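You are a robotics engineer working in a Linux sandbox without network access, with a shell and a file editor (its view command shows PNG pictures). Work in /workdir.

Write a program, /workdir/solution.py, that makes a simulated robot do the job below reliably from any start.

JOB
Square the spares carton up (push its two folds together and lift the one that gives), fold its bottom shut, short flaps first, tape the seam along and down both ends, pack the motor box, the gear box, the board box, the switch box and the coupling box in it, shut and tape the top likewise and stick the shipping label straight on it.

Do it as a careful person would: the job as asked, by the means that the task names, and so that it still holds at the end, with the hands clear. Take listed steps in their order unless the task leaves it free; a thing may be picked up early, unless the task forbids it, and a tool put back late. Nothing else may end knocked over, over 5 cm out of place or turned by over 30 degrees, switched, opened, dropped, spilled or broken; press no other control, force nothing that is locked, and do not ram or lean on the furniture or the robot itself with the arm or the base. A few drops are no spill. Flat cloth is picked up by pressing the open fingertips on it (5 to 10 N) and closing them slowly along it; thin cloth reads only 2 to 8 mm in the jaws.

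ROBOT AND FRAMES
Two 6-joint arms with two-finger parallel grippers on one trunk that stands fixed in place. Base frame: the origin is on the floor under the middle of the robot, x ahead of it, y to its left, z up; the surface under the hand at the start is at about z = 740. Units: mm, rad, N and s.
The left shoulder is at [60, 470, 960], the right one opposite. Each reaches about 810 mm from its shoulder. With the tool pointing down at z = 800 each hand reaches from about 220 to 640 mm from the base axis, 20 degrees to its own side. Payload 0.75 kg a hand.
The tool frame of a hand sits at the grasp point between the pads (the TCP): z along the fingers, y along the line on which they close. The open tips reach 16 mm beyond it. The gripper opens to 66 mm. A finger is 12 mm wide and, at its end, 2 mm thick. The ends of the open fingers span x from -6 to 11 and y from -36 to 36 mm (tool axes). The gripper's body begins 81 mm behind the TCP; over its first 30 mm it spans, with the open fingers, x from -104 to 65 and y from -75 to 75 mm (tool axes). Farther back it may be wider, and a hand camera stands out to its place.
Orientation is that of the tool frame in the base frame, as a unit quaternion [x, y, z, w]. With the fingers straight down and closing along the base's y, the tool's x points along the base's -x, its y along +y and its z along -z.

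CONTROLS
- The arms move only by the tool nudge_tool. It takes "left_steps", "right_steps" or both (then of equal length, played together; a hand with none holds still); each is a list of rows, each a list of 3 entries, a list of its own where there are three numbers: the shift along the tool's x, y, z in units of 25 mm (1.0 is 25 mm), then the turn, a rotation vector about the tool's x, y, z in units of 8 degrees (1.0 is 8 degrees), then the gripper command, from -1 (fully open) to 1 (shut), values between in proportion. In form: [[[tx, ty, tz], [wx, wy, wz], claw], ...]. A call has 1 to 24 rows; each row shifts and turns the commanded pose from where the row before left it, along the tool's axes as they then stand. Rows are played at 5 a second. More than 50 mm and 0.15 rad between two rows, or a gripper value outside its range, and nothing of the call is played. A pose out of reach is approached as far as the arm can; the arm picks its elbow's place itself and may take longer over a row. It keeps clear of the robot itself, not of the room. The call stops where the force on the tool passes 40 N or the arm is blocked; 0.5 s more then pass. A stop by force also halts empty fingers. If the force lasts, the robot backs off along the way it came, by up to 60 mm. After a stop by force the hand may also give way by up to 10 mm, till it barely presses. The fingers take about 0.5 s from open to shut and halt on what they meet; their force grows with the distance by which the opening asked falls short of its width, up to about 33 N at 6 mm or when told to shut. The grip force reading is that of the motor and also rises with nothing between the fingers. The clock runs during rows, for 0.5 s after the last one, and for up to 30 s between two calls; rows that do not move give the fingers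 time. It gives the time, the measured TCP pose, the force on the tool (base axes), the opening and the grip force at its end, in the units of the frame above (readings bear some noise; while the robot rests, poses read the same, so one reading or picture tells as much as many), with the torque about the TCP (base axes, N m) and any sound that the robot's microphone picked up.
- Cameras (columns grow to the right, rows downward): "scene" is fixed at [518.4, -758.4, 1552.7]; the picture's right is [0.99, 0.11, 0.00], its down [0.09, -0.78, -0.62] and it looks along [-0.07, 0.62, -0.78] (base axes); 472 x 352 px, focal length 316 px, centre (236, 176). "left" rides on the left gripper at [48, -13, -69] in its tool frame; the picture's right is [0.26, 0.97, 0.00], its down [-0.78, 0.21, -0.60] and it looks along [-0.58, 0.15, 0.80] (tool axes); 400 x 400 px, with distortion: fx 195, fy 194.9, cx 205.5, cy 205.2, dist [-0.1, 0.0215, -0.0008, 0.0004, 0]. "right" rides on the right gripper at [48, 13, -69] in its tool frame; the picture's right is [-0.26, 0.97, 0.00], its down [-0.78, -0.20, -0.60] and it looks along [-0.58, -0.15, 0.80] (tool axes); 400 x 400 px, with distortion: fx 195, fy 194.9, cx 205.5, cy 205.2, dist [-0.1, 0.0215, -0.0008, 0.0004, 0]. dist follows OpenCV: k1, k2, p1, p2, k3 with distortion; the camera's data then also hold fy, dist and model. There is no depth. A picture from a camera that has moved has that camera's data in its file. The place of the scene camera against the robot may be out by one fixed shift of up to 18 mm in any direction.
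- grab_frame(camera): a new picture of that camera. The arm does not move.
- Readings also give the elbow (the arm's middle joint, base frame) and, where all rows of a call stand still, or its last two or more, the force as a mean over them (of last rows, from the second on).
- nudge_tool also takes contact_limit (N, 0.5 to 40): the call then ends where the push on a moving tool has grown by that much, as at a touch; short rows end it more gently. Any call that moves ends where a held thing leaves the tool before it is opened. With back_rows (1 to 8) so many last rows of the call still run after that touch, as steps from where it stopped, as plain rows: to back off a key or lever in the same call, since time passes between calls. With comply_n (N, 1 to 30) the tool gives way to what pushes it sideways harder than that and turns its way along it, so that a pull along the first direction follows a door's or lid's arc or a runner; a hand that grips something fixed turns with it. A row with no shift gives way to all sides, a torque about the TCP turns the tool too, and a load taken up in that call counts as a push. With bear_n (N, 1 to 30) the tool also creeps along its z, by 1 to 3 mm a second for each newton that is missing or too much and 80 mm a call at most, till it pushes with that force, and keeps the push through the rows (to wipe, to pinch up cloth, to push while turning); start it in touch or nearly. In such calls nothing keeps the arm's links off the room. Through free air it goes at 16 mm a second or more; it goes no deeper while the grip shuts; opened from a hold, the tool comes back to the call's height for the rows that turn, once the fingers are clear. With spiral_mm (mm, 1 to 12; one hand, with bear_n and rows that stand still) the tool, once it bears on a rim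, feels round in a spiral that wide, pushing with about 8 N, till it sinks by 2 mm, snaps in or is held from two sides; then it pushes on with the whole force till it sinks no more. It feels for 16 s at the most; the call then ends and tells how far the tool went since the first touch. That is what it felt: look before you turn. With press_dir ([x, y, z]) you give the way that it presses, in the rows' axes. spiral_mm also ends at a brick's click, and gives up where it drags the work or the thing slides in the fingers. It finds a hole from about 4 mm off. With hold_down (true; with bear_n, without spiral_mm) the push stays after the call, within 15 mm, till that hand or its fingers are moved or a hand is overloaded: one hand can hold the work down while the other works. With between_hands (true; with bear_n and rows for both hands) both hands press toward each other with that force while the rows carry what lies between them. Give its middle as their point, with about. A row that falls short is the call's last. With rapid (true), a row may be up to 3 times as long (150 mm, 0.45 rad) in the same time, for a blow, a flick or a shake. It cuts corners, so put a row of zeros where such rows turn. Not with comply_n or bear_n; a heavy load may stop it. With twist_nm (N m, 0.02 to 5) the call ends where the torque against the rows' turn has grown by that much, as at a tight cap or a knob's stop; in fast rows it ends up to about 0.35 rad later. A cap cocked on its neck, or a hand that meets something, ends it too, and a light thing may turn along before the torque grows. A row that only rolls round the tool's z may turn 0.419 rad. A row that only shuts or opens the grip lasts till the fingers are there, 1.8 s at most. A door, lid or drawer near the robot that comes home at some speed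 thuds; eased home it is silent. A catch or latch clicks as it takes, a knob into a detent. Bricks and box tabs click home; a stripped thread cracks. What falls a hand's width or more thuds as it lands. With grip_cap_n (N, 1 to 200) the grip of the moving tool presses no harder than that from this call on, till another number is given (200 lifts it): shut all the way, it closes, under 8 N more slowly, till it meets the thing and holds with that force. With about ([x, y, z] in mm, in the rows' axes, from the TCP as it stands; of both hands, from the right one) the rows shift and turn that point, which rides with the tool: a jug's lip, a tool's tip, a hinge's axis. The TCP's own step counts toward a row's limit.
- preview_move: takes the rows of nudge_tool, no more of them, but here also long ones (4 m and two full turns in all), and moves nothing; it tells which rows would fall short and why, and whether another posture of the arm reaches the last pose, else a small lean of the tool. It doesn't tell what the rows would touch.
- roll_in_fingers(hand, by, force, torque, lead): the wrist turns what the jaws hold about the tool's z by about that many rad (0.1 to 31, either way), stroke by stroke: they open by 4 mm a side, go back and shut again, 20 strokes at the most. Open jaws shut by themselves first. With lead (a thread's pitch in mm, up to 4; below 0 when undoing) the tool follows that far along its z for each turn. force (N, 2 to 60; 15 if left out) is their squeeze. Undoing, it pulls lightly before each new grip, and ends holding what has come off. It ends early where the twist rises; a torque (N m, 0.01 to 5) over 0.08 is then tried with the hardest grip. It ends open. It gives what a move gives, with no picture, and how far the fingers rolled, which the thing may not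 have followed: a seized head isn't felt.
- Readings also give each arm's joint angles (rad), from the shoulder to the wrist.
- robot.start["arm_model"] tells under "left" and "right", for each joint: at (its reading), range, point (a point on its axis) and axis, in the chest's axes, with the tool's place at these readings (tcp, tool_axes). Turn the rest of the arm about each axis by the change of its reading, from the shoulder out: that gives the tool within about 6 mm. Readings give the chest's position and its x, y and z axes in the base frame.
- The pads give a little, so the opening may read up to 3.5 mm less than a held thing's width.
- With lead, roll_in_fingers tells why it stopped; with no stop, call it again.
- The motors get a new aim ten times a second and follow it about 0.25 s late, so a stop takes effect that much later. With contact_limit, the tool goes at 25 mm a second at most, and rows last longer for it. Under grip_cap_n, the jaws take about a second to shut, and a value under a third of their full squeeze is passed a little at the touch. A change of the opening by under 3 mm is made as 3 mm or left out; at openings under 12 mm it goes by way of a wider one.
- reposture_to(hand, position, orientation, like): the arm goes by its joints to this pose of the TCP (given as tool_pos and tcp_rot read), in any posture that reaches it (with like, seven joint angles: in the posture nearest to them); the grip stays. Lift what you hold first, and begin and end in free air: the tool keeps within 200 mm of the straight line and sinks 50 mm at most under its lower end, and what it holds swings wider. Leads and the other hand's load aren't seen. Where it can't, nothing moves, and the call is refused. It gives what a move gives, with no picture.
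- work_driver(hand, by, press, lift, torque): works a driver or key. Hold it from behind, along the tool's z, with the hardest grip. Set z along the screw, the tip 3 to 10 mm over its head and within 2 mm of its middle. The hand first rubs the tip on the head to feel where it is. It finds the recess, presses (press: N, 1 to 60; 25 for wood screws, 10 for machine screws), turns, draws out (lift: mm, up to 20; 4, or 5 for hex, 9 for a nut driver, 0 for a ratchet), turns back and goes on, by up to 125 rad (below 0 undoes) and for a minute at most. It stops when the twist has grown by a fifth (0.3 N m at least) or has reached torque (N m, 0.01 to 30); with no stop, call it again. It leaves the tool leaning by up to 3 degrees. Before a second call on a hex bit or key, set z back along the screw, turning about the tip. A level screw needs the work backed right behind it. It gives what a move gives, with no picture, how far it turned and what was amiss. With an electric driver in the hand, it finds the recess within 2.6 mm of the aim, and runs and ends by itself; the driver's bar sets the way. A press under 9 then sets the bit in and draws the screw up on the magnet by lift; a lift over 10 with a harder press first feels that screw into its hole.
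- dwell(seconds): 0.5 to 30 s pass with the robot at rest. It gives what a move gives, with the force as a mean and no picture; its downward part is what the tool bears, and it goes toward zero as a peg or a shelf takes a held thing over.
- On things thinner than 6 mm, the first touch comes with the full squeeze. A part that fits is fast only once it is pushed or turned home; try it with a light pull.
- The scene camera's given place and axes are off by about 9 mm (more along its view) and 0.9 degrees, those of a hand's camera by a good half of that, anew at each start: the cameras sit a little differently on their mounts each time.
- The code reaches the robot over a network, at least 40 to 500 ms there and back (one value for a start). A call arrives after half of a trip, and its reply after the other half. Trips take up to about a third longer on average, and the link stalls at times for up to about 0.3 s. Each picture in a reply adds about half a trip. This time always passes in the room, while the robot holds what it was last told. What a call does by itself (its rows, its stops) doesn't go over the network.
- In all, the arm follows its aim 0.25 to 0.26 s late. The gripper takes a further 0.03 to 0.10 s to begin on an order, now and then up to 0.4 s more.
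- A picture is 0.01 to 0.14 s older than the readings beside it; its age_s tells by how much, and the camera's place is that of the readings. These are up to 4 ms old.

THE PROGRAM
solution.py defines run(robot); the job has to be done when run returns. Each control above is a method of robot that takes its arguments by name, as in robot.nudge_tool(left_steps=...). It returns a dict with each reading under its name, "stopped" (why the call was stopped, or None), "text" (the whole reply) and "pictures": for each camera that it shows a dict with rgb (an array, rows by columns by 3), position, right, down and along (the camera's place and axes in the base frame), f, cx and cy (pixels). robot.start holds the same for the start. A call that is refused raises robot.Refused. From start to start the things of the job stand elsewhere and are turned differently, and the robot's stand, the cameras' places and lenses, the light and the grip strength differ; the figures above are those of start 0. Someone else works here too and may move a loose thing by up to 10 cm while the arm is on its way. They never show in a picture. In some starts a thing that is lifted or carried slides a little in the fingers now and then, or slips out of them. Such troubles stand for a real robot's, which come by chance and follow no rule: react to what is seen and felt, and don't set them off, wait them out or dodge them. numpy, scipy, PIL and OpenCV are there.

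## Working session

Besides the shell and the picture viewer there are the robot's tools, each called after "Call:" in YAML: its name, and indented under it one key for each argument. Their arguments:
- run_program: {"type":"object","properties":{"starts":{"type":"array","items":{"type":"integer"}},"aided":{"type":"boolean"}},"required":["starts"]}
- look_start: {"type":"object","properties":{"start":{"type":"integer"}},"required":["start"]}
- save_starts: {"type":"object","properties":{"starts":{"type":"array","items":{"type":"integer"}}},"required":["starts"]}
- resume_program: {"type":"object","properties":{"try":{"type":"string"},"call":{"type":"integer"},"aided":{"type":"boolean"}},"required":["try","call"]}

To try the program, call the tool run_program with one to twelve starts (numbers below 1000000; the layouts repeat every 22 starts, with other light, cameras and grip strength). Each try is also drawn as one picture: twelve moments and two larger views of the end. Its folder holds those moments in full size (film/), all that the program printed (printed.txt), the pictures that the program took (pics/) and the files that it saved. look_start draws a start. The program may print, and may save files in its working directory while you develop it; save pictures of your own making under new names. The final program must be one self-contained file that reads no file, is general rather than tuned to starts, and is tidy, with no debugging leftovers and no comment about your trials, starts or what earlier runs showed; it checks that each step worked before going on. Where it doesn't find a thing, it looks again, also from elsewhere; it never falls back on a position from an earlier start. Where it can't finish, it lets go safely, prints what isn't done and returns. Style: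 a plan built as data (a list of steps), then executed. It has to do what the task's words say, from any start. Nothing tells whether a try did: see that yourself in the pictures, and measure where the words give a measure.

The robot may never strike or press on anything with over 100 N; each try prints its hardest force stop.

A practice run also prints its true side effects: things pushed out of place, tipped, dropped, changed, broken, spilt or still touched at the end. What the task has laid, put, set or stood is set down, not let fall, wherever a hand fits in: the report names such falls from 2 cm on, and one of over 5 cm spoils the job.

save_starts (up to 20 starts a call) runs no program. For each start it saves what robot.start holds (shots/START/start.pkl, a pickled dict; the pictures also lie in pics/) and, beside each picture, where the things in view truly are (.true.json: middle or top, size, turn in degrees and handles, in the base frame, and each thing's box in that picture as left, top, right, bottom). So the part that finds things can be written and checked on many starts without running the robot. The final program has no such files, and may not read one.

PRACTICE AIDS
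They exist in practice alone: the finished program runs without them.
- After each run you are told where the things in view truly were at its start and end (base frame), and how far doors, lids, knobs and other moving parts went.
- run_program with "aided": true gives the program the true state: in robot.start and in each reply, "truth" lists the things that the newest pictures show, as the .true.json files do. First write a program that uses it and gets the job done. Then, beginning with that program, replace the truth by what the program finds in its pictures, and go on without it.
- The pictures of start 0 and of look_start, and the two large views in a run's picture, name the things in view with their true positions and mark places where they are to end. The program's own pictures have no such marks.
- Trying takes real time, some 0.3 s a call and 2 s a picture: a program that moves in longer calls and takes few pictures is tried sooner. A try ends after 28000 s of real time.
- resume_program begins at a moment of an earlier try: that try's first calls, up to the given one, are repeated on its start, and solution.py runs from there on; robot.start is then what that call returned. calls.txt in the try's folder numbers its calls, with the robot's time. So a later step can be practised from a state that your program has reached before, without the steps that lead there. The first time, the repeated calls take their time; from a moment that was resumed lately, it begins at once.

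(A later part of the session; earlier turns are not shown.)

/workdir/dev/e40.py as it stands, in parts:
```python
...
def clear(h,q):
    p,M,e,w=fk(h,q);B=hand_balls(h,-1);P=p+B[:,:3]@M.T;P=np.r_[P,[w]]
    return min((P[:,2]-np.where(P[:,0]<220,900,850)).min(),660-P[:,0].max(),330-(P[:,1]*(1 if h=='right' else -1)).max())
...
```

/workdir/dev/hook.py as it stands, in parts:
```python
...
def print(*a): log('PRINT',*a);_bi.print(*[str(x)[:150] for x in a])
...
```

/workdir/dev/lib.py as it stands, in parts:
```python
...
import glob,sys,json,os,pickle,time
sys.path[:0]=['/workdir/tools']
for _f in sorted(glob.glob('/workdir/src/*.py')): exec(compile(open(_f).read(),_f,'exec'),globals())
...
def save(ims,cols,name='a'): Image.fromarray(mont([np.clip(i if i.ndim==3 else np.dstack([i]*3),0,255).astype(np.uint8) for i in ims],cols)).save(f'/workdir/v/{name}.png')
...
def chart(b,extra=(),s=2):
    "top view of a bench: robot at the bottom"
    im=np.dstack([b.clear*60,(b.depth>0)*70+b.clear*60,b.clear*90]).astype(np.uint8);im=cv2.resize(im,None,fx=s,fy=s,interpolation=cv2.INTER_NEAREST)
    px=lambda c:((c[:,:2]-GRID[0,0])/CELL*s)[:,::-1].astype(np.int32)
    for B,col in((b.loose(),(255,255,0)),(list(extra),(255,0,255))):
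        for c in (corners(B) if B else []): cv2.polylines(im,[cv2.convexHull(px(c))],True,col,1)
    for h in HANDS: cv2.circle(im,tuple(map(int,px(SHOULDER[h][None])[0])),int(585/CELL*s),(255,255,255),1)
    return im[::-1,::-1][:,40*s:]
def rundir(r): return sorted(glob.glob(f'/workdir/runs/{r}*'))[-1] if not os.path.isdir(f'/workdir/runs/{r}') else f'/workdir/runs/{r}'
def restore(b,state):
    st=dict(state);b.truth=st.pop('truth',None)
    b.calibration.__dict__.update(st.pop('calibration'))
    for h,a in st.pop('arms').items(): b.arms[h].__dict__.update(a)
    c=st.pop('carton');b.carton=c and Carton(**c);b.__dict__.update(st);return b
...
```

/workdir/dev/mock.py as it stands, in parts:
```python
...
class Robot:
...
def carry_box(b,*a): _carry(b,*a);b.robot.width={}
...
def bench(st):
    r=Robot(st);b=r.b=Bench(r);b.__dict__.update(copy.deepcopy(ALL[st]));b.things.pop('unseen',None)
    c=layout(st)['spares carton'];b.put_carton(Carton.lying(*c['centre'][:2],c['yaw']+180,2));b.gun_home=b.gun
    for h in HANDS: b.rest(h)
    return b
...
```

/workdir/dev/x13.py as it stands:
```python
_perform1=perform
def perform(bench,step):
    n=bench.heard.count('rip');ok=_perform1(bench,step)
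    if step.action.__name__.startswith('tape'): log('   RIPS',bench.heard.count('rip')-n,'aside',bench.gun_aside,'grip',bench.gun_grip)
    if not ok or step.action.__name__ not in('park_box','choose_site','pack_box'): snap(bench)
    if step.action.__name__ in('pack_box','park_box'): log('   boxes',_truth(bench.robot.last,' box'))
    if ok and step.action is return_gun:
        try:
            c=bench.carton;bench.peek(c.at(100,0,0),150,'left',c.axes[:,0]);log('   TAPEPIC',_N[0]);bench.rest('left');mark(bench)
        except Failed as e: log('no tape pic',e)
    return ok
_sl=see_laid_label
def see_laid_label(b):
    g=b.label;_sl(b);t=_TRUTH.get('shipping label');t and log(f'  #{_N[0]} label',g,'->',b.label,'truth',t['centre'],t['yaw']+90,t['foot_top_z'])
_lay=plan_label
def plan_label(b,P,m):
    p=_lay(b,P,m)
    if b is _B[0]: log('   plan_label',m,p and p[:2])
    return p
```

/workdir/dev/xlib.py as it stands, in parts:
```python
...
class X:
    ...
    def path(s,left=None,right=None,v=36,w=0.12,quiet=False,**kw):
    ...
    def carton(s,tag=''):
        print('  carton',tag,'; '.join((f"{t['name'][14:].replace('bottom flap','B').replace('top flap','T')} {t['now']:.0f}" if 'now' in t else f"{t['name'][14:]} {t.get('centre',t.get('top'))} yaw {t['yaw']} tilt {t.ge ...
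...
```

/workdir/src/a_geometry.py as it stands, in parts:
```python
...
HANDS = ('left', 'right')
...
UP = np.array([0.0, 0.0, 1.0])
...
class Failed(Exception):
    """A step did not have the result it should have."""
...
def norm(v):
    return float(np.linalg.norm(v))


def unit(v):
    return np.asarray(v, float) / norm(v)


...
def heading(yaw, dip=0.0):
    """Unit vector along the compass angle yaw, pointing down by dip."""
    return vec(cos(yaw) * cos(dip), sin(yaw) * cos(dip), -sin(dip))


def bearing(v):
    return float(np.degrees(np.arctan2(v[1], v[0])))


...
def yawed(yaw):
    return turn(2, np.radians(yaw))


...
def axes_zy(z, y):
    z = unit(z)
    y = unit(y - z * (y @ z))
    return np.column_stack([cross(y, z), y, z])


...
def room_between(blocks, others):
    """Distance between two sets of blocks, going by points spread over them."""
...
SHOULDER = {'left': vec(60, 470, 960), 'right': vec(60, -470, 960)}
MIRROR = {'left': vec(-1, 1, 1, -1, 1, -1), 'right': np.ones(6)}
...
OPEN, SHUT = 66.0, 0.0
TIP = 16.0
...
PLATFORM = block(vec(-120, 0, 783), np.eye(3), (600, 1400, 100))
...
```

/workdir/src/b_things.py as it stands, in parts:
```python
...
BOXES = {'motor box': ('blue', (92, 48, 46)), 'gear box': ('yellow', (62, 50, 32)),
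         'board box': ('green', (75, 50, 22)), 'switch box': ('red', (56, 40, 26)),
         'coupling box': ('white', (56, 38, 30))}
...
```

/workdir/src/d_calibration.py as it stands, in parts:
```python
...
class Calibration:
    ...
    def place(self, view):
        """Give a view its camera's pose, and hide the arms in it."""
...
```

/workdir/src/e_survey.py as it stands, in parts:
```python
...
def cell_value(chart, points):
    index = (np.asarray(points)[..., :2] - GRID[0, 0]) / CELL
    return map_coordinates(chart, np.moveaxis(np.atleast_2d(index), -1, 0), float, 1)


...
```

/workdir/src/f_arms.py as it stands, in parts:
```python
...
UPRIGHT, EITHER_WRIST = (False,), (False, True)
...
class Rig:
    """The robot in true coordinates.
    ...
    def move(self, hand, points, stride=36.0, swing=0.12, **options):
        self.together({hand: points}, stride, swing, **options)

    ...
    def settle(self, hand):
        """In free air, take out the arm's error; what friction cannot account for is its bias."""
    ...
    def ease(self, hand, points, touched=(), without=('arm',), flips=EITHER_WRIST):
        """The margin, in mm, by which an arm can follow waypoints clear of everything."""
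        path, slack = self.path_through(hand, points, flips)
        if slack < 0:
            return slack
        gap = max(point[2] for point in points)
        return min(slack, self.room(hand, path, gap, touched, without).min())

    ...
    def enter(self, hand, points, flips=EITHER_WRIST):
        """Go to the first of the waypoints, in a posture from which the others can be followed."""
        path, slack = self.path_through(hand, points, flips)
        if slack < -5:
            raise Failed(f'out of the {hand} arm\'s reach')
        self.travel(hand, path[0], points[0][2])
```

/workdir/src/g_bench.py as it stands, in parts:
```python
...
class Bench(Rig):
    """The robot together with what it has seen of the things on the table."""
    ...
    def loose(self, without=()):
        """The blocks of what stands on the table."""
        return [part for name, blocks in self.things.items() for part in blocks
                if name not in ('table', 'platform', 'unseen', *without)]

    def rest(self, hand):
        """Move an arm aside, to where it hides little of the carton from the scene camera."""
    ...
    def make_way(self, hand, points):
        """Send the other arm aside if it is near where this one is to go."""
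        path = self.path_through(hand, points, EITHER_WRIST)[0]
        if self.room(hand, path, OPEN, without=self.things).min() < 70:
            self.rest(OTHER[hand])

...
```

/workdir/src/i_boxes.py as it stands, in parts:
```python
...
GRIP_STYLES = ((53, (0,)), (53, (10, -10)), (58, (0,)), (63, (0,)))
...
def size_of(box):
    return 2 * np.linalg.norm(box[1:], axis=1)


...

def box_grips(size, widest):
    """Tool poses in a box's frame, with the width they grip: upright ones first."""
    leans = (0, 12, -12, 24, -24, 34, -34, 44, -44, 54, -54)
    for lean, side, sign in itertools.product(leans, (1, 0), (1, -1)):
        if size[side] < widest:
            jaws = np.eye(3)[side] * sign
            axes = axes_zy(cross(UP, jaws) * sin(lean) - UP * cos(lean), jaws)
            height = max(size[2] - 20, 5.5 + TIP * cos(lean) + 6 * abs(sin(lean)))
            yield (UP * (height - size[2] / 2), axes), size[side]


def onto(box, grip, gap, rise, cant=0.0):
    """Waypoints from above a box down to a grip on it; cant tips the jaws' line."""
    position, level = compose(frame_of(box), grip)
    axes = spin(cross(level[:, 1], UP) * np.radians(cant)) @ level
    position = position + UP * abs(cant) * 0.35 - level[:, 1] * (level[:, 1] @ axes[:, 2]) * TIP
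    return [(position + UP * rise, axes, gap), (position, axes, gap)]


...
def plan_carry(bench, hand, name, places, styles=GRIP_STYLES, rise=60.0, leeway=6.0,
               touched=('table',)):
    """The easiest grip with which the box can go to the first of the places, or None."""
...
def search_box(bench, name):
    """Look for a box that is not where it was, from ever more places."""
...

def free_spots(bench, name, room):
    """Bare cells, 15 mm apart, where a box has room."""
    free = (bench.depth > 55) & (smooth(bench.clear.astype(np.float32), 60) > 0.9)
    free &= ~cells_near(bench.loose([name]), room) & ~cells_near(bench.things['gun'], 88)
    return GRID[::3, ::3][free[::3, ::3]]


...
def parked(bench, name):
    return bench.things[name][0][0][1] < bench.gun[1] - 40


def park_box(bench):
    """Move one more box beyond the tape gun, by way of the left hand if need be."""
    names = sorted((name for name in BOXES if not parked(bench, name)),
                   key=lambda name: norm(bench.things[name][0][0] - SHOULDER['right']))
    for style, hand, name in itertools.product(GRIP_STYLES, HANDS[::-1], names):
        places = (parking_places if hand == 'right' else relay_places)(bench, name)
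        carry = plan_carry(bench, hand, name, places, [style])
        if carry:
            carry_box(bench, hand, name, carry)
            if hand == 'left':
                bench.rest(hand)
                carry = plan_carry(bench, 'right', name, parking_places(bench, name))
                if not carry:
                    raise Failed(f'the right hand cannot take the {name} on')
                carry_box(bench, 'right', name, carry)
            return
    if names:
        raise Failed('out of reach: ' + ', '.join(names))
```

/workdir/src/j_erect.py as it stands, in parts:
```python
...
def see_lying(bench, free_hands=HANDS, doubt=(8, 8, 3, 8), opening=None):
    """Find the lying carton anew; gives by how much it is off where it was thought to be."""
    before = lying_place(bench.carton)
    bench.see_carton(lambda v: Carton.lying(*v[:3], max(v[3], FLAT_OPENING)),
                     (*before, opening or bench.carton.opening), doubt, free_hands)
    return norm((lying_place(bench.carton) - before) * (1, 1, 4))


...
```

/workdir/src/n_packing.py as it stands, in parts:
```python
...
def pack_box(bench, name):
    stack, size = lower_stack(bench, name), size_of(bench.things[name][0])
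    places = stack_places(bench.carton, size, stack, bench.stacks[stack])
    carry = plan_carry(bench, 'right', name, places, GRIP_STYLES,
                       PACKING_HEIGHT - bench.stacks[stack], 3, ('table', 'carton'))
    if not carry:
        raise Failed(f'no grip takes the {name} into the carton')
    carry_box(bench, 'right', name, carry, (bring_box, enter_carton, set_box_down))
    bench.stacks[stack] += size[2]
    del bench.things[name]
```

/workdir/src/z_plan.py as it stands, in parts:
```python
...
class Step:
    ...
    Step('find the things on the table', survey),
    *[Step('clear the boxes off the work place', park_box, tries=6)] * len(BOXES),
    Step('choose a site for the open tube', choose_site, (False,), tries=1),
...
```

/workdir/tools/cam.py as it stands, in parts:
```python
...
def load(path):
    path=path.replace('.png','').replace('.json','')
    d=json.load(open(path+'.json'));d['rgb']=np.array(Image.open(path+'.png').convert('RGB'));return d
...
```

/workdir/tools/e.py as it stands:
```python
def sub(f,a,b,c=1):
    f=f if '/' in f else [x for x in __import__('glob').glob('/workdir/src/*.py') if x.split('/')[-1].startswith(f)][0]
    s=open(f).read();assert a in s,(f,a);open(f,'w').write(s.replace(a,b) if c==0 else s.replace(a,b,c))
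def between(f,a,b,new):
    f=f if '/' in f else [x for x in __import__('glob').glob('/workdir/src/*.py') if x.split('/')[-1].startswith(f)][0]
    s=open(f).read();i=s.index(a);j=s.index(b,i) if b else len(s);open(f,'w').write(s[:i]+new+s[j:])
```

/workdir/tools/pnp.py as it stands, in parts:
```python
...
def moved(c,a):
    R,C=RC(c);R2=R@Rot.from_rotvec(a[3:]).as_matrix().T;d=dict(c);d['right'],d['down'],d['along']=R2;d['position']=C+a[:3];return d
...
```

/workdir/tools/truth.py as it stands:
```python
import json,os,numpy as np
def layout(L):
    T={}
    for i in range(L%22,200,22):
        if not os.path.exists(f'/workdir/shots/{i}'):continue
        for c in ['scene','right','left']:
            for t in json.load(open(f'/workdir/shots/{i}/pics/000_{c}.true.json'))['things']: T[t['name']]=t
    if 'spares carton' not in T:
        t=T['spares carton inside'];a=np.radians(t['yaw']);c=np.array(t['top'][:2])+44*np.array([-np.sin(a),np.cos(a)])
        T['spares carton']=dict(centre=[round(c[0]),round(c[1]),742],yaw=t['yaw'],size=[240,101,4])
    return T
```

```bash
cd /workdir; cat src/j_erect.py; sed -n '/^def block/,/^SHOULDER/p;/^def hand_balls/,/^def arm_balls/p' src/a_geometry.py; cat dev/mock.py
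```

```text
# ------------------------------------------------ steps: squaring the carton

def lying_place(carton):
    return vec(*carton.wall('front')[0][:2], carton.yaw)


def see_lying(bench, free_hands=HANDS, doubt=(8, 8, 3, 8), opening=None):
    """Find the lying carton anew; gives by how much it is off where it was thought to be."""
    before = lying_place(bench.carton)
    bench.see_carton(lambda v: Carton.lying(*v[:3], max(v[3], FLAT_OPENING)),
                     (*before, opening or bench.carton.opening), doubt, free_hands)
    return norm((lying_place(bench.carton) - before) * (1, 1, 4))


def squaring_ways(carton, gauge=26.0, roll=20.0):
    """Each hand's waypoints to close in on the two folds, squeeze them and raise the right one.

    A flat carton gives only if it is pushed right at its creases. The fingertips meet them by
    sliding on the table: the left hand is rolled onto a corner of its tip, and the right one
    stands on its rear finger, so that the opening gauge sets the height of the front one.
    """
    left, yaw, first = carton.axes[:, 0], carton.yaw, carton.opening
    origin = vec(*lying_place(carton)[:2], TABLE)
    lean, gap, below = (20, gauge, 0) if first < 9 else (-4, SHUT, 8)

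    def stop(clear, above, force, dip=50):
        axes = axes_zy(heading(yaw + 180, dip), left) @ yawed(roll)
        point = origin + left * (LENGTH / 2 + BOARD + clear) + UP * above
        return point - axes @ vec(3, 0, TIP), axes, SHUT, -left * force - UP * min(force, 3)

    def lift(opening, clear, above, force):
        axes = axes_zy(heading(yaw, 90 - lean * (1 - opening / 200)), left)
        radius = WIDTH - 5 * ramp(opening, 14, 35) * (not below)
        point = origin - left * (LENGTH / 2 + radius * cos(opening) + clear)
        point = point + UP * (BOARD + radius * sin(opening) - below + above)
        return point - axes @ vec(0, gap / 2 + 2, TIP), axes, gap, left * force

    openings = [first, max(first, 8)] + [max(first, a) for a in (12, 25, 35, 50, 60, 70, 80, 91)]
    forces = np.interp(openings, (14, 25, 35, 50, 70), (18, 14, 8, 3.5, 1.3))
    forces[:2] = np.minimum(forces[:2], 6)
    sunk = -4 * (not below)
    return {'left': [stop(14, 70, 0), stop(14, 12, 0), stop(11, -1, 0), stop(2, -1, 0.5)]
            + [stop(0, -1, force / 2, 50 - a / 20) for a, force in zip(openings, forces)]
            + [stop(26, 2, 0, 45), stop(60, 100, 0, 45)],
            'right': [lift(first, 14, 70, 0), lift(first, 14, 12, 0), lift(first, 12, sunk, 0),
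                      lift(first, 2, sunk, 0)]
            + [lift(a, 0, sunk * (a == first), force) for a, force in zip(openings, forces)]}


def tipping(lying, standing, clearance):
    """The tube on its way from lying to standing."""
    stages = []
    for centre, axes in [(lying.centre, lying.axes)] + blend((lying.centre, lying.axes),
                                                             (standing.centre, standing.axes), 6):
        tube = Carton(centre, axes)
        tube.centre = centre + UP * (TABLE + clearance - corners(tube.blocks())[..., 2].min())
        stages.append(tube)
    return stages[:-1] + [replace(standing, centre=standing.centre + UP * 12), standing]


def back_flap_grip(carton, gap=SHUT):
    return carton.pinch('back', carton.upper[3], 78, 52, gap, 73)


def standing_way(bench, lying):
    """The left hand's waypoints to pinch the squared tube's top flap and stand it on the site."""
    obstacles = bench.loose(['carton']) + [PLATFORM]
    standing = Carton.standing(*bench.site)
    for clearance in (25, 55, 90):
        stages = tipping(lying, standing, clearance)
        room = min(room_between(tube.opened(opening).blocks(), obstacles)
                   for tube in stages[1:-1] for opening in (90, 60))
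        if room > 15:
            break
    grip = back_flap_grip(lying, OPEN)
    return [drawn_back(grip, 70, OPEN), grip] + [back_flap_grip(tube) for tube in stages], room


def erecting_ease(bench, carton, floor):
    """The margin by which the lying carton can be squared and stood up; floor cuts it short."""
    blocks = carton.blocks()
    on_table = cell_value(bench.depth, corners(blocks[:4]).reshape(-1, 3)).min() + 10
    ease = min(on_table, room_between(blocks, bench.loose(['carton']) + [PLATFORM]))
    for hand, way in squaring_ways(carton).items():
        if ease > floor:
            ease = min(ease, bench.ease(hand, way, (), ('arm', 'carton', 'table')))
    if ease > floor:
        way, room = standing_way(bench, Carton.lying(*lying_place(carton), 90))
        ease = min(ease, room, bench.ease('left', way, (), ('arm', 'carton')))
    return ease


def push_track(start, side, offset, slant, length):
    """The flat carton's places, and the fingertip's points, in a push on one of its four edges."""
    half = vec(LENGTH / 2 + WIDTH / 2 + BOARD, LONG_CREASE + FLAP, 0)
    contact = yawed(90 * side) @ vec(1, offset, 0) * half
    force = heading(90 * side + 180 + slant)
    rate = np.degrees(cross(contact, force)[2] / 150 ** 2)
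    yaw = start[2]
    middle, track = vec(*start[:2], TABLE + 3) - heading(yaw) * WIDTH / 2, []
    for _ in range(length // 10 + 1):
        place = vec(*(middle + heading(yaw) * WIDTH / 2)[:2], yaw)
        track.append((place, middle + yawed(yaw) @ contact, heading(yaw + 90 * side)))
        middle, yaw = middle + yawed(yaw + rate * 5) @ force * 10, yaw + rate * 10
    return track


def pushing_way(track, roll):
    way = [(point + outward * 5 + UP * TIP, axes_zy(-UP, outward * roll), SHUT, -outward)
           for _, point, outward in track]
    before, after = shifted(way[0][:3], track[0][2] * 12), shifted(way[-1][:3], track[-1][2] * 10)
    return [shifted(before, UP * 70), before] + way + [after, shifted(after, UP * 70)]


def squaring_place(bench):
    """The nearest place where both hands can work on the flat carton."""
    places = np.array(list(itertools.product(range(340, 521, 20), range(-300, -99, 20),
                                             range(80, 126, 9))), float)
    distances = np.linalg.norm((places - lying_place(bench.carton)) * (1, 1, 3), axis=1)
    for margin, place in itertools.product((12, 6, 3), places[np.argsort(distances)]):
        if erecting_ease(bench, Carton.lying(*place, FLAT_OPENING), margin) > margin:
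            return place
    raise Failed('no place to square the carton')


def plan_push(bench, goal):
    """The hand, its waypoints and the carton's new place for the push that ends nearest to goal."""
    start, obstacles = lying_place(bench.carton), bench.loose(['carton'])
    least = min(room_between(bench.carton.blocks(), obstacles), 12) - 4
    tracks = [push_track(start, *push, 180) for push in itertools.product(
        range(4), np.linspace(-0.8, 0.8, 9), (0, -14, 14, -28, 28))]
    tracks = [track[:end] for track in tracks for end in range(2, len(track) + 1)]
    for track in sorted(tracks, key=lambda track: norm((track[-1][0] - goal) * (1, 1, 3)))[:400]:
        for hand, roll in itertools.product(HANDS[::-1], (1, -1)):
            way = pushing_way(track, roll)
            if (bench.ease(hand, way, ['table'], ('arm', 'carton'), UPRIGHT) > 4
                    and all(room_between(Carton.lying(*place, FLAT_OPENING).blocks(), obstacles)
                            > least for place, _, _ in track[::-3])):
                return hand, way, track[-1][0]
    raise Failed('no way to push the flat carton')


def slide_carton(bench):
    """Push the flat carton to where both hands can work on it."""
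    for _ in range(7):
        if erecting_ease(bench, bench.carton, 2) > 2:
            return
        hand, way, place = plan_push(bench, squaring_place(bench))
        bench.make_way(hand, way)
        bench.enter(hand, way, UPRIGHT)
        if see_lying(bench, ()) < 8:
            bench.move(hand, way[1:], 16)
            bench.put_carton(Carton.lying(*place, FLAT_OPENING))
            see_lying(bench, doubt=(14, 14, 6, 2))
    raise Failed('the flat carton does not slide to where it can be squared')


def square_carton(bench):
    """Push the two folds together and lift the right one till the walls stand square."""
    slide_carton(bench)
    gauge, bench.gauges = bench.gauges[0], np.roll(bench.gauges, -1)
    for hand, way in squaring_ways(bench.carton, gauge).items():
        bench.make_way(hand, way)
        bench.enter(hand, way)
    if see_lying(bench, ()) > 25:
        raise Failed('the carton has been moved')
    ways = squaring_ways(bench.carton, gauge)
    left = bench.carton.axes[:, 0]

    def go(stages, stride):
        bench.together({hand: way[stages] for hand, way in ways.items()}, stride)

    go(np.s_[1:2], 15)
    go(np.s_[2:7], 4)
    if bench.lag('right') @ left > 28:
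        raise Failed('the finger slid off the fold')
    go(np.s_[7:9], 7)
    if bench.lag('right') @ left < -9:
        go(np.s_[5:0:-1], 10)
        raise Failed('the fold did not give')
    go(np.s_[9:14], 8)
    bench.put_carton(Carton.lying(*lying_place(bench.carton), 90))
    bench.move('left', ways['left'][14:15], 10)
    bench.move('left', ways['left'][15:], 25)
    see_lying(bench, (), (10, 10, 6, 8))
    if abs(bench.carton.opening - 90) > 15:
        raise Failed('the carton is not square')


def pinch_flap(bench, hand, grip):
    bench.move(hand, [grip], 15)
    bench.grip(hand, SHUT)
    if not 1 < bench.gap(hand) < 6.5:
        raise Failed('the fingers did not get the flap')


def stand_carton(bench):
    """Take the squared tube by a flap and stand it on the site, its bottom flaps up."""
    way, left = standing_way(bench, bench.carton)[0], bench.carton.axes[:, 0]
    bench.enter('left', way)
    pinch_flap(bench, 'left', way[1])
    bench.shift('right', UP * 20 - left * 35)
    bench.shift('right', UP * 40 - left * 50)
    bench.rest('right')
    bench.move('left', way[2:-1], 20, 0.08)
    bench.move('left', [pushing(way[-1], -UP * 2)], 6)
    if bench.gap('left') < 1:
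        raise Slipped('the carton is gone from the fingers')
    bench.put_carton(Carton.standing(*bench.site).opened(58))
    let_go(bench, 'left', OPEN, 90)


def erect_carton(bench):
    """A tube that an earlier try has let go has sagged again, or has landed on its end."""
    before = bench.carton
    try:
        if before.axes[2, 2] < 0.5:
            see_lying(bench, doubt=(8, 8, 3, 14), opening=min(before.opening, 30))
    except Failed:
        bench.put_carton(Carton.standing(*bench.site).opened(50))
        try:
            see_standing(bench, doubt=(25, 25, 10))
        except Failed:
            bench.put_carton(before)
            raise
    if bench.carton.axes[2, 2] > 0.5:
        return
    square_carton(bench)
    stand_carton(bench)
def block(centre, axes, size):
    """A cuboid as four rows: its centre and its three half edges."""
    return np.vstack([centre, (axes * np.asarray(size, float) / 2).T])


def corners(blocks):
    blocks = np.asarray(blocks)
    return blocks[..., :1, :] + SIGNS @ blocks[..., 1:, :]


def room_to_blocks(balls, blocks):
    """Distance of each ball (x, y, z, radius) from the nearest block."""
    blocks = np.asarray(blocks)
    half = np.linalg.norm(blocks[:, 1:], axis=2)
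    edges = blocks[:, 1:] / half[..., None]
    along = (balls[..., :3] @ edges.reshape(-1, 3).T).reshape(balls.shape[:-1] + half.shape)
    out = np.abs(along - np.einsum('nij,nj->ni', edges, blocks[:, 0])) - half
    distance = np.linalg.norm(np.maximum(out, 0), axis=-1) + np.minimum(out.max(-1), 0)
    return distance.min(-1) - balls[..., 3]


def room_between(blocks, others):
    """Distance between two sets of blocks, going by points spread over them."""
    def spread(parts):
        points = np.asarray(parts)[:, :1] + LATTICE @ np.asarray(parts)[:, 1:]
        return np.insert(points.reshape(-1, 3), 3, 0, axis=1)
    return min(room_to_blocks(spread(blocks), others).min(),
               room_to_blocks(spread(others), blocks).min())


def room_to_balls(balls, others):
    """Distance of each ball from the nearest of the other balls."""
    a, b = balls[..., :3], others[:, :3]
    square = (a * a).sum(-1)[..., None] + (b * b).sum(-1) - 2 * a @ b.T
    return (np.sqrt(np.maximum(square, 0)) - others[:, 3]).min(-1) - balls[..., 3]


# -------------------------------------------------------------- kinematics

SHOULDER = {'left': vec(60, 470, 960), 'right': vec(60, -470, 960)}
def hand_balls(hand, gap):
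    """The gripper as balls in its tool frame; the first FINGER_BALLS are the fingers."""
    balls = []
    for z, side in itertools.product((13, 4, -6, -18, -32, -46, -62), (-1, 1)):
        share = min(1, (TIP - z) / 64)
        radius = 1 + 10 * share
        spread = (6 + 22 * share if z > -55 else 19) - radius
        balls += [(x + 1, side * (gap / 2 + 6 * share + radius), z, radius + 1)
                  for x in (-spread, 0, spread)]
    balls += [(x, y, -91, 15) for x in (-7, 7) for y in np.linspace(-63, 63, 7)]
    balls += [(-8, 0, -122, 28), (-8, 0, -150, 28), (0, 0, -180, 26), (0, 0, -200, 28),
              (-45, 0, -115, 20), (-62, 0, -110, 21), (-82, 0, -107, 27),
              (30, CAMERA[hand][1], -84, 9), (49, CAMERA[hand][1], -75, 14)]
    return np.array(balls, float)


FINGER_BALLS = 42
FOREARM_BALLS = np.array([(0.12, 36), (0.25, 38), (0.38, 30), (0.5, 26), (0.62, 26), (0.75, 30),
                          (0.88, 36), (1, 40)])
UPPER_ARM_BALLS = np.array([(0.15, 36), (0.3, 36), (0.45, 36), (0.6, 36), (0.75, 36), (0.9, 40)])


def arm_balls(hand, q, on_tool):
"kinematic dry run: the robot goes where it is told, vision returns the guess"
import sys;sys.path.insert(0,'/workdir/dev')
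import lib
from lib import *
from truth import layout
ALL=pickle.load(open('/tmp/all.pkl','rb'))
class Refused(Exception): pass
class Robot:
    Refused=Refused
    def __init__(s,st): s.start=pickle.load(open(f'/workdir/shots/{st}/start.pkl','rb'));s.t=0;s.n=0;s.rep=0
    def read(s):
        r=dict(s.start,time=s.t,stopped=None,text='',heard='rip rip');s.n+=1
        for h,a in s.b.arms.items():
            r[f'{h}_joint angles']=np.insert(a.aim*MIRROR[h],2,0).tolist();r[f'{h}_finger_gap']=max(a.gap,s.width.get(h,3))
        return r
    width={}
    def nudge_tool(s,**k):
        n=max(len(v) for kk,v in k.items() if kk.endswith('steps'));s.t+=n*.2+.8
        for h,a in s.b.arms.items():
            if f'{h}_steps' in k:
                assert 1<=len(k[f'{h}_steps'])<=24
                d=norm(a.command[0]-a.pose[0])
                if d>55: print('   command',round(d),'off',h)
        return s.read()
    def reposture_to(s,**k): s.t+=2.2;s.rep+=1;return s.read()
    def grab_frame(s,**k): s.t+=.3;return s.read()
def see(s,make,guess,spread,*a,**k): s.put_carton(make(vec(*guess)));s.robot.t+=.5;return vec(*guess)
Bench.see_carton=see
Bench.see_box=lambda s,*a:True
Rig.look=lambda s,*c:None
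_take=take_box
def take_box(b,h,n,c): b.robot.width={h:c.width-1};_take(b,h,n,c)
lib.take_box=take_box
_carry=carry_box
def carry_box(b,*a): _carry(b,*a);b.robot.width={}
lib.carry_box=carry_box
def _lg(b): b.robot.width={'right':21};return 0
lib.see_lying_gun=_lg;lib.see_held_gun=lambda b:hold_gun(b.arms['right'],b.gun_grip)
_ret=return_gun
def return_gun(b): _ret(b);b.robot.width={}
for _s in PLAN:
    if _s.action is _ret: _s.action=return_gun
lib.see_fed_label=lib.see_laid_label=lambda b:None
def bench(st):
    r=Robot(st);b=r.b=Bench(r);b.__dict__.update(copy.deepcopy(ALL[st]));b.things.pop('unseen',None)
    c=layout(st)['spares carton'];b.put_carton(Carton.lying(*c['centre'][:2],c['yaw']+180,2));b.gun_home=b.gun
    for h in HANDS: b.rest(h)
    return b
if os.path.exists('/workdir/dev/mock2.py'): exec(open('/workdir/dev/mock2.py').read())
if __name__=='__main__':
  for st in map(int,sys.argv[1:]) if sys.argv[1:] else ALL:
    b=bench(st);out=[]
    for step in PLAN[2:]:
        t,c=b.robot.t,time.time()
        try: step.action(b,*step.arguments)
        except Failed as e:
            import traceback;out.append(f'FAILED {step.purpose}: {e} '+' '.join(f'{f.name}:{f.lineno}' for f in traceback.extract_tb(e.__traceback__)[1:]));break
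        out.append('%s %.0f/%.0f'%(step.action.__name__[:5],b.robot.t-t,time.time()-c))
    print(st,*out,'| total %.0f calls %d rep %d'%(b.robot.t,b.robot.n,b.robot.rep))
```

```bash
cd /workdir; python - <<'E'
import sys;sys.path.insert(0,'/workdir/tools')
from e import *
sub('i_',"def free_spots(bench",'''def drag_tracks(bench, hand, name, pushed):
    """Clear tracks for a box, each as a half edge of it and a shift; those that gain most first."""
    box, obstacles = bench.things[name][0], bench.loose([name, *pushed]) + [PLATFORM]

    def worth(place):
        return min(room_between([place], obstacles), 50) - norm(place[0] - SHOULDER[hand]) / 3

    least, tracks = min(room_between([box], obstacles), 10) - 5, []
    for edge, skew, length in itertools.product([*box[1:3], *-box[1:3]], (0, 20, -20),
                                                (60, 100, 140)):
        shift = yawed(skew) @ unit(edge) * length
        track = [moved(box, shift * share) for share in (0.2, 0.4, 0.6, 0.8, 1)]
        gain = worth(track[-1]) - worth(box)
        if (gain > 5 and room_between(track, obstacles) > least
                and cell_value(bench.depth, track[-1][0])[0] > 55):
            tracks.append((gain - abs(skew) / 4 - length / 10, edge, shift))
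    return [track[1:] for track in sorted(tracks, key=lambda track: -track[0])]


def hooking_ways(hand, box, edge, shift, beyond):
    """Ways for the shut fingers to reach over a box, or onto it, and to drag it along."""
    start = box[0] + box[3] - UP * 12 - edge - unit(edge) * beyond
    end = start + shift + unit(edge) * max(beyond - 8, 0)
    for lean, aside, roll in itertools.product((0, 25, 38, 48), (0, 30, -30), (0, 180, 90, 270)):
        toward = bearing(start - SHOULDER[hand]) + aside
        axes = axes_zy(heading(toward, 90 - lean), heading(toward + 90)) @ yawed(roll)
        yield [(point - axes[:, 2] * TIP, axes, SHUT)
               for point in (start + UP * 60, start, end, end - unit(edge) * 10 + UP * 60)]


def drag_box(bench, name, hands):
    """Drag a box that no grip reaches to a handier place; it may have to push the flat carton."""
    search_box(bench, name)
    box, flat = bench.things[name][0], bench.carton.opening < 9
    for pushed, beyond, hand in itertools.product([[]] + flat * [['carton']], (22, 12, -18), hands):
        for edge, shift in drag_tracks(bench, hand, name, pushed):
            for way in hooking_ways(hand, box, edge, shift, beyond):
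                if bench.ease(hand, way, ['table', name, *pushed], flips=UPRIGHT) > 4:
                    bench.make_way(hand, way)
                    bench.enter(hand, way, UPRIGHT)
                    bench.settle(hand)
                    bench.things[name] = [moved(box, shift)]
                    bench.move(hand, way[1:], 8)
                    search_box(bench, name)
                    if pushed:
                        see_lying(bench, doubt=(25, 25, 10, 2))
                    return
    raise Failed(f'the {name} is out of reach')


def free_spots(bench''')
sub('i_',"def box_grips(",'''def moved(box, shift):
    return np.vstack([box[0] + shift, box[1:]])


def box_grips(''')
between('i_',"def park_box(bench):",None,'''def plan_parking(bench, names):
    """A hand, one of the boxes and how to carry it on its way to be parked; or None."""
    for style, hand, name in itertools.product(GRIP_STYLES, HANDS[::-1], names):
        places = (parking_places if hand == 'right' else relay_places)(bench, name)
        carry = plan_carry(bench, hand, name, places, [style])
        if carry:
            return hand, name, carry
    return None


def park_boxes(bench):
    """Move the boxes beyond the tape gun, by way of the left hand or a drag if need be."""
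    for _ in range(3 * len(BOXES)):
        names = sorted((name for name in BOXES if not parked(bench, name)),
                       key=lambda name: norm(bench.things[name][0][0] - SHOULDER['right']))
        if not names:
            return
        plan = plan_parking(bench, names)
        if not plan:
            drag_box(bench, names[0], HANDS[::-1])
            continue
        carry_box(bench, *plan)
        if plan[0] == 'left':
            bench.rest('left')
    raise Failed('the boxes do not get parked')
''')
sub('z_',"""    *[Step('clear the boxes off the work place', park_box, tries=6)] * len(BOXES),""","""    Step('clear the boxes off the work place', park_boxes, tries=12),""")
sub('n_',"""        raise Failed(f'no grip takes the {name} into the carton')""","""        drag_box(bench, name, ['right'])
        raise Failed(f'the {name} had to be dragged into reach first')""")
E
sed -i "s/'park_box'/'park_boxes'/g" dev/x13.py
cat > /tmp/d1.py <<'E'
import sys;sys.path.insert(0,'/workdir/dev')
import mock,lib
from mock import *
lib.search_box=lambda b,n:None
_mv=Rig.move
def mv(s,h,pts,*a,**k):
    if sys._getframe(1).f_code.co_name=='drag_box':
        f=sys._getframe(1).f_locals;print('   drag',f['name'],h,'beyond',f['beyond'],'pushed',f['pushed'],'from',f['box'][0],'shift',f['shift'],'z',pts[0][1][:,2]*100,'y',pts[0][1][:,1]*100)
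    _mv(s,h,pts,*a,**k)
Rig.move=mv
for r in sys.argv[1:]:
    d=rundir(r);f=sorted(glob.glob(d+'/state*.pkl'))[-1]
    R=Robot(0);b=R.b=restore(Bench(R),pickle.load(open(f,'rb')));t=time.time()
    print(r,{n:(b.things[n][0][0].round()[:2]) for n in BOXES if not parked(b,n)})
    try: park_boxes(b);print('  ok',time.time()-t)
    except Failed as e: print('  FAILED',e,time.time()-t)
E
python /tmp/d1.py 104_start4 104_start14 104_start16 104_start19 103_start8
```

```text
104_start4 {'gear box': array([ 660., -123.])}
   drag gear box right beyond 22 pushed ['carton'] from [ 659.8 -123.   756. ] shift [-126.5   60.     0. ] z [ 55.4  26.9 -78.8] y [-43.7  90.    0. ]
  FAILED the fingers did not get round the gear box 1.5234675407409668
104_start14 {'board box': array([591., -74.])}
   drag board box right beyond 22 pushed [] from [590.8 -74.4 751. ] shift [-127.8   57.1    0. ] z [ 36.   22.2 -90.6] y [-52.5  85.1   0. ]
  FAILED the fingers did not get round the board box 0.23258399963378906
104_start16 {'switch box': array([ 677., -174.])}
   drag switch box right beyond 22 pushed [] from [ 677.4 -173.7  753. ] shift [36.5 47.6  0. ] z [ 56.9  23.5 -78.8] y [72.8 30.1 61.6]
  FAILED the switch box is out of reach 4.40191388130188
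104_start19 {'board box': array([606., -46.])}
   drag board box right beyond 22 pushed [] from [606.5 -46.  751. ] shift [-137.6   25.6    0. ] z [ 61.4  41.9 -66.9] y [-56.4  82.6   0. ]
   command 58 off right
   command 59 off right
   command 59 off right
  FAILED the fingers did not get round the board box 0.38522839546203613
103_start8 {'switch box': array([583., 147.])}
   drag switch box left beyond 22 pushed [] from [582.6 146.7 753. ] shift [-33.5 -94.2   0. ] z [ 37.4 -19.6 -90.6] y [46.4 88.6  0. ]
   command 57 off left
   command 60 off left
  FAILED the fingers did not get round the switch box 2.134899139404297
```

```bash
cd /workdir; python - <<'E'
import sys;sys.path.insert(0,'/workdir/tools')
from e import *
between('i_',"def drag_tracks(","def hooking_ways",'''def drag_tracks(bench, hand, name, pushed):
    """Clear tracks for a box, each as its gain, a half edge of the box and a shift."""
    box, obstacles = bench.things[name][0], bench.loose([name, *pushed]) + [PLATFORM]

    def worth(place):
        grips = box_grips(size_of(place), GRIP_STYLES[-1][0])
        within_reach = any(bench.ease(hand, onto(place, grip, OPEN, 70), ['table'], ('arm', name),
                                      UPRIGHT) > 4 for grip, _ in grips)
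        return (200 * within_reach + min(room_between([place], obstacles), 50)
                - norm(place[0] - SHOULDER[hand]) / 2)

    least, at_first = min(room_between([box], obstacles), 10) - 5, worth(box)
    for edge, skew, length in itertools.product([*box[1:3], *-box[1:3]], (0, 20, -20),
                                                (60, 100, 140)):
        shift = yawed(skew) @ unit(edge) * length
        track = [moved(box, shift * share) for share in (0.2, 0.4, 0.6, 0.8, 1)]
        if room_between(track, obstacles) > least and cell_value(bench.depth, track[-1][0])[0] > 55:
            yield worth(track[-1]) - at_first - abs(skew) / 4 - length / 5, edge, shift


''')
between('i_',"def drag_box(","def free_spots",'''def plan_drag(bench, name, hands):
    """The hand, its way, the box's shift and what it may push along, for the best drag."""
    flat = bench.carton.opening < 9
    drags = [(gain - 60 * len(pushed) + beyond * 2, hand, edge, shift, beyond, pushed)
             for hand in hands for pushed in [[]] + flat * [['carton']]
             for gain, edge, shift in drag_tracks(bench, hand, name, pushed) if gain > 0
             for beyond in (22, 12, -18)]
    for _, hand, edge, shift, beyond, pushed in sorted(drags, key=lambda drag: -drag[0]):
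        for way in hooking_ways(hand, bench.things[name][0], edge, shift, beyond):
            if bench.ease(hand, way, ['table', name, *pushed], flips=UPRIGHT) > 4:
                return hand, way, shift, pushed
    raise Failed(f'the {name} is out of reach')


def drag_box(bench, name, hands):
    """Drag a box that no grip reaches to a handier place; it may have to push the flat carton."""
    search_box(bench, name)
    hand, way, shift, pushed = plan_drag(bench, name, hands)
    bench.make_way(hand, way)
    bench.enter(hand, way, UPRIGHT)
    bench.settle(hand)
    bench.move(hand, way[1:], 8)
    bench.things[name] = [moved(bench.things[name][0], shift)]
    search_box(bench, name)
    if pushed:
        see_lying(bench, doubt=(25, 25, 10, 2))


''')
sub('/workdir/dev/mock.py',"np.insert(a.aim*MIRROR[h],2,0)","np.insert((a.aim-s.b.calibration.offset[h])*MIRROR[h],2,0)")
E
sed -i "s/f\['beyond'\]/0/; s/f\['box'\]\[0\]/s.things[f['name']][0][0]/" /tmp/d1.py; python /tmp/d1.py 104_start4 104_start14 104_start16 104_start19 103_start8 | grep -v command
```

```text
104_start4 {'gear box': array([ 660., -123.])}
   drag gear box right beyond 0 pushed ['carton'] from [ 659.8 -123.   756. ] shift [ -60.  -126.5    0. ] z [ 53.2  31.  -78.8] y [-50.3  86.4   0. ]Traceback (most recent call last):
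  File "/tmp/d1.py", line 15, in <module>
    try: park_boxes(b);print('  ok',time.time()-t)
         ~~~~~~~~~~^^^
  File "/workdir/src/i_boxes.py", line 267, in park_boxes
    drag_box(bench, names[0], HANDS[::-1])
    ~~~~~~~~^^^^^^^^^^^^^^^^^^^^^^^^^^^^^^
  File "/workdir/src/i_boxes.py", line 209, in drag_box
    hand, way, shift, pushed = plan_drag(bench, name, hands)
                               ~~~~~~~~~^^^^^^^^^^^^^^^^^^^^
  File "/workdir/src/i_boxes.py", line 196, in plan_drag
    for hand in hands for pushed in [[]] + flat * [['carton']]
                                           ~~~~~^~~~~~~~~~~~~~
TypeError: can't multiply sequence by non-int of type 'numpy.bool'
```

```bash
cd /workdir; python - <<'E'
import sys;sys.path.insert(0,'/workdir/tools')
from e import *
between('i_',"def drag_tracks(","def hooking_ways",'''def drag_tracks(bench, hand, name):
    """Tracks for a box, each as its gain, a half edge, a shift and what it would push along."""
    box, yielding = bench.things[name][0], ['carton'] if bench.carton.opening < 9 else []
    obstacles = bench.loose([name, *yielding]) + [PLATFORM]

    def worth(place):
        grips = box_grips(size_of(place), GRIP_STYLES[-1][0])
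        within_reach = any(bench.ease(hand, onto(place, grip, OPEN, 70), ['table', *yielding],
                                      ('arm', name), UPRIGHT) > 8 for grip, _ in grips)
        return (200 * within_reach + min(room_between([place], obstacles), 50)
                - norm(place[0] - SHOULDER[hand]) / 2)

    least, at_first = min(room_between([box], obstacles), 10) - 5, worth(box)
    for edge, skew, length in itertools.product([*box[1:3], *-box[1:3]], (0, 20, -20),
                                                (60, 100, 140)):
        shift = yawed(skew) @ unit(edge) * length
        track = [moved(box, shift * share) for share in (0.2, 0.4, 0.6, 0.8, 1)]
        if room_between(track, obstacles) > least and cell_value(bench.depth, track[-1][0])[0] > 55:
            push = np.mean([room_between([place], bench.things['carton']) < 12 for place in track])
            gain = worth(track[-1]) - at_first - abs(skew) / 4 - length * (0.2 + 1.5 * push)
            yield gain, edge, shift, yielding if push else []


''')
sub('i_',"""    flat = bench.carton.opening < 9
    drags = [(gain - 60 * len(pushed) + beyond * 2, hand, edge, shift, beyond, pushed)
             for hand in hands for pushed in [[]] + flat * [['carton']]
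             for gain, edge, shift in drag_tracks(bench, hand, name, pushed) if gain > 0
             for beyond in (22, 12, -18)]""","""    drags = [(gain + beyond * 2, hand, edge, shift, beyond, pushed) for hand in hands
             for gain, edge, shift, pushed in drag_tracks(bench, hand, name) if gain > 0
             for beyond in (22, 12, -18)]""")
E
cat >> /tmp/d1.py <<'E'
    IM.append(chart(b,TR)[100:,100:560]);TR.clear()
save(IM,3)
E
sed -i "s/^lib.search_box=.*/lib.search_box=lambda b,n:TR.append(b.things[n][0]);IM=[];TR=[]/" /tmp/d1.py; sed -i 's/\[100:,100:560\]/[:,:]/' /tmp/d1.py;  python /tmp/d1.py 104_start4 104_start14 104_start16 104_start19 103_start8 | grep -v command
```

```text
104_start4 {'gear box': array([ 660., -123.])}
   drag gear box right beyond 0 pushed [] from [ 659.8 -123.   756. ] shift [-42.7 -42.1   0. ] z [ 53.2  31.  -78.8] y [-50.3  86.4   0. ]
  ok 2.2666409015655518
104_start14 {'board box': array([591., -74.])}
   drag board box right beyond 0 pushed ['carton'] from [590.8 -74.4 751. ] shift [-40.8 -91.3   0. ] z [ 49.   37.3 -78.8] y [-60.6  79.5  -0. ]
  FAILED the board box is out of reach 1.8641343116760254
104_start16 {'switch box': array([ 677., -174.])}
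   drag switch box right beyond 0 pushed ['carton'] from [ 677.4 -173.7  753. ] shift [-47.6  36.5   0. ] z [ 68.2  29.4 -66.9] y [-39.6  91.8   0. ]
  FAILED the switch box is out of reach 2.2722482681274414
104_start19 {'board box': array([606., -46.])}
   drag board box right beyond 0 pushed [] from [606.5 -46.  751. ] shift [-137.6   25.6    0. ] z [ 61.4  41.9 -66.9] y [-56.4  82.6   0. ]
  ok 1.0866889953613281
103_start8 {'switch box': array([583., 147.])}
   drag switch box left beyond 0 pushed [] from [582.6 146.7 753. ] shift [-48.9 131.2   0. ] z [ 74.1  -6.2 -66.9] y [ -8.4 -99.7   0. ]
  ok 2.3061976432800293
```

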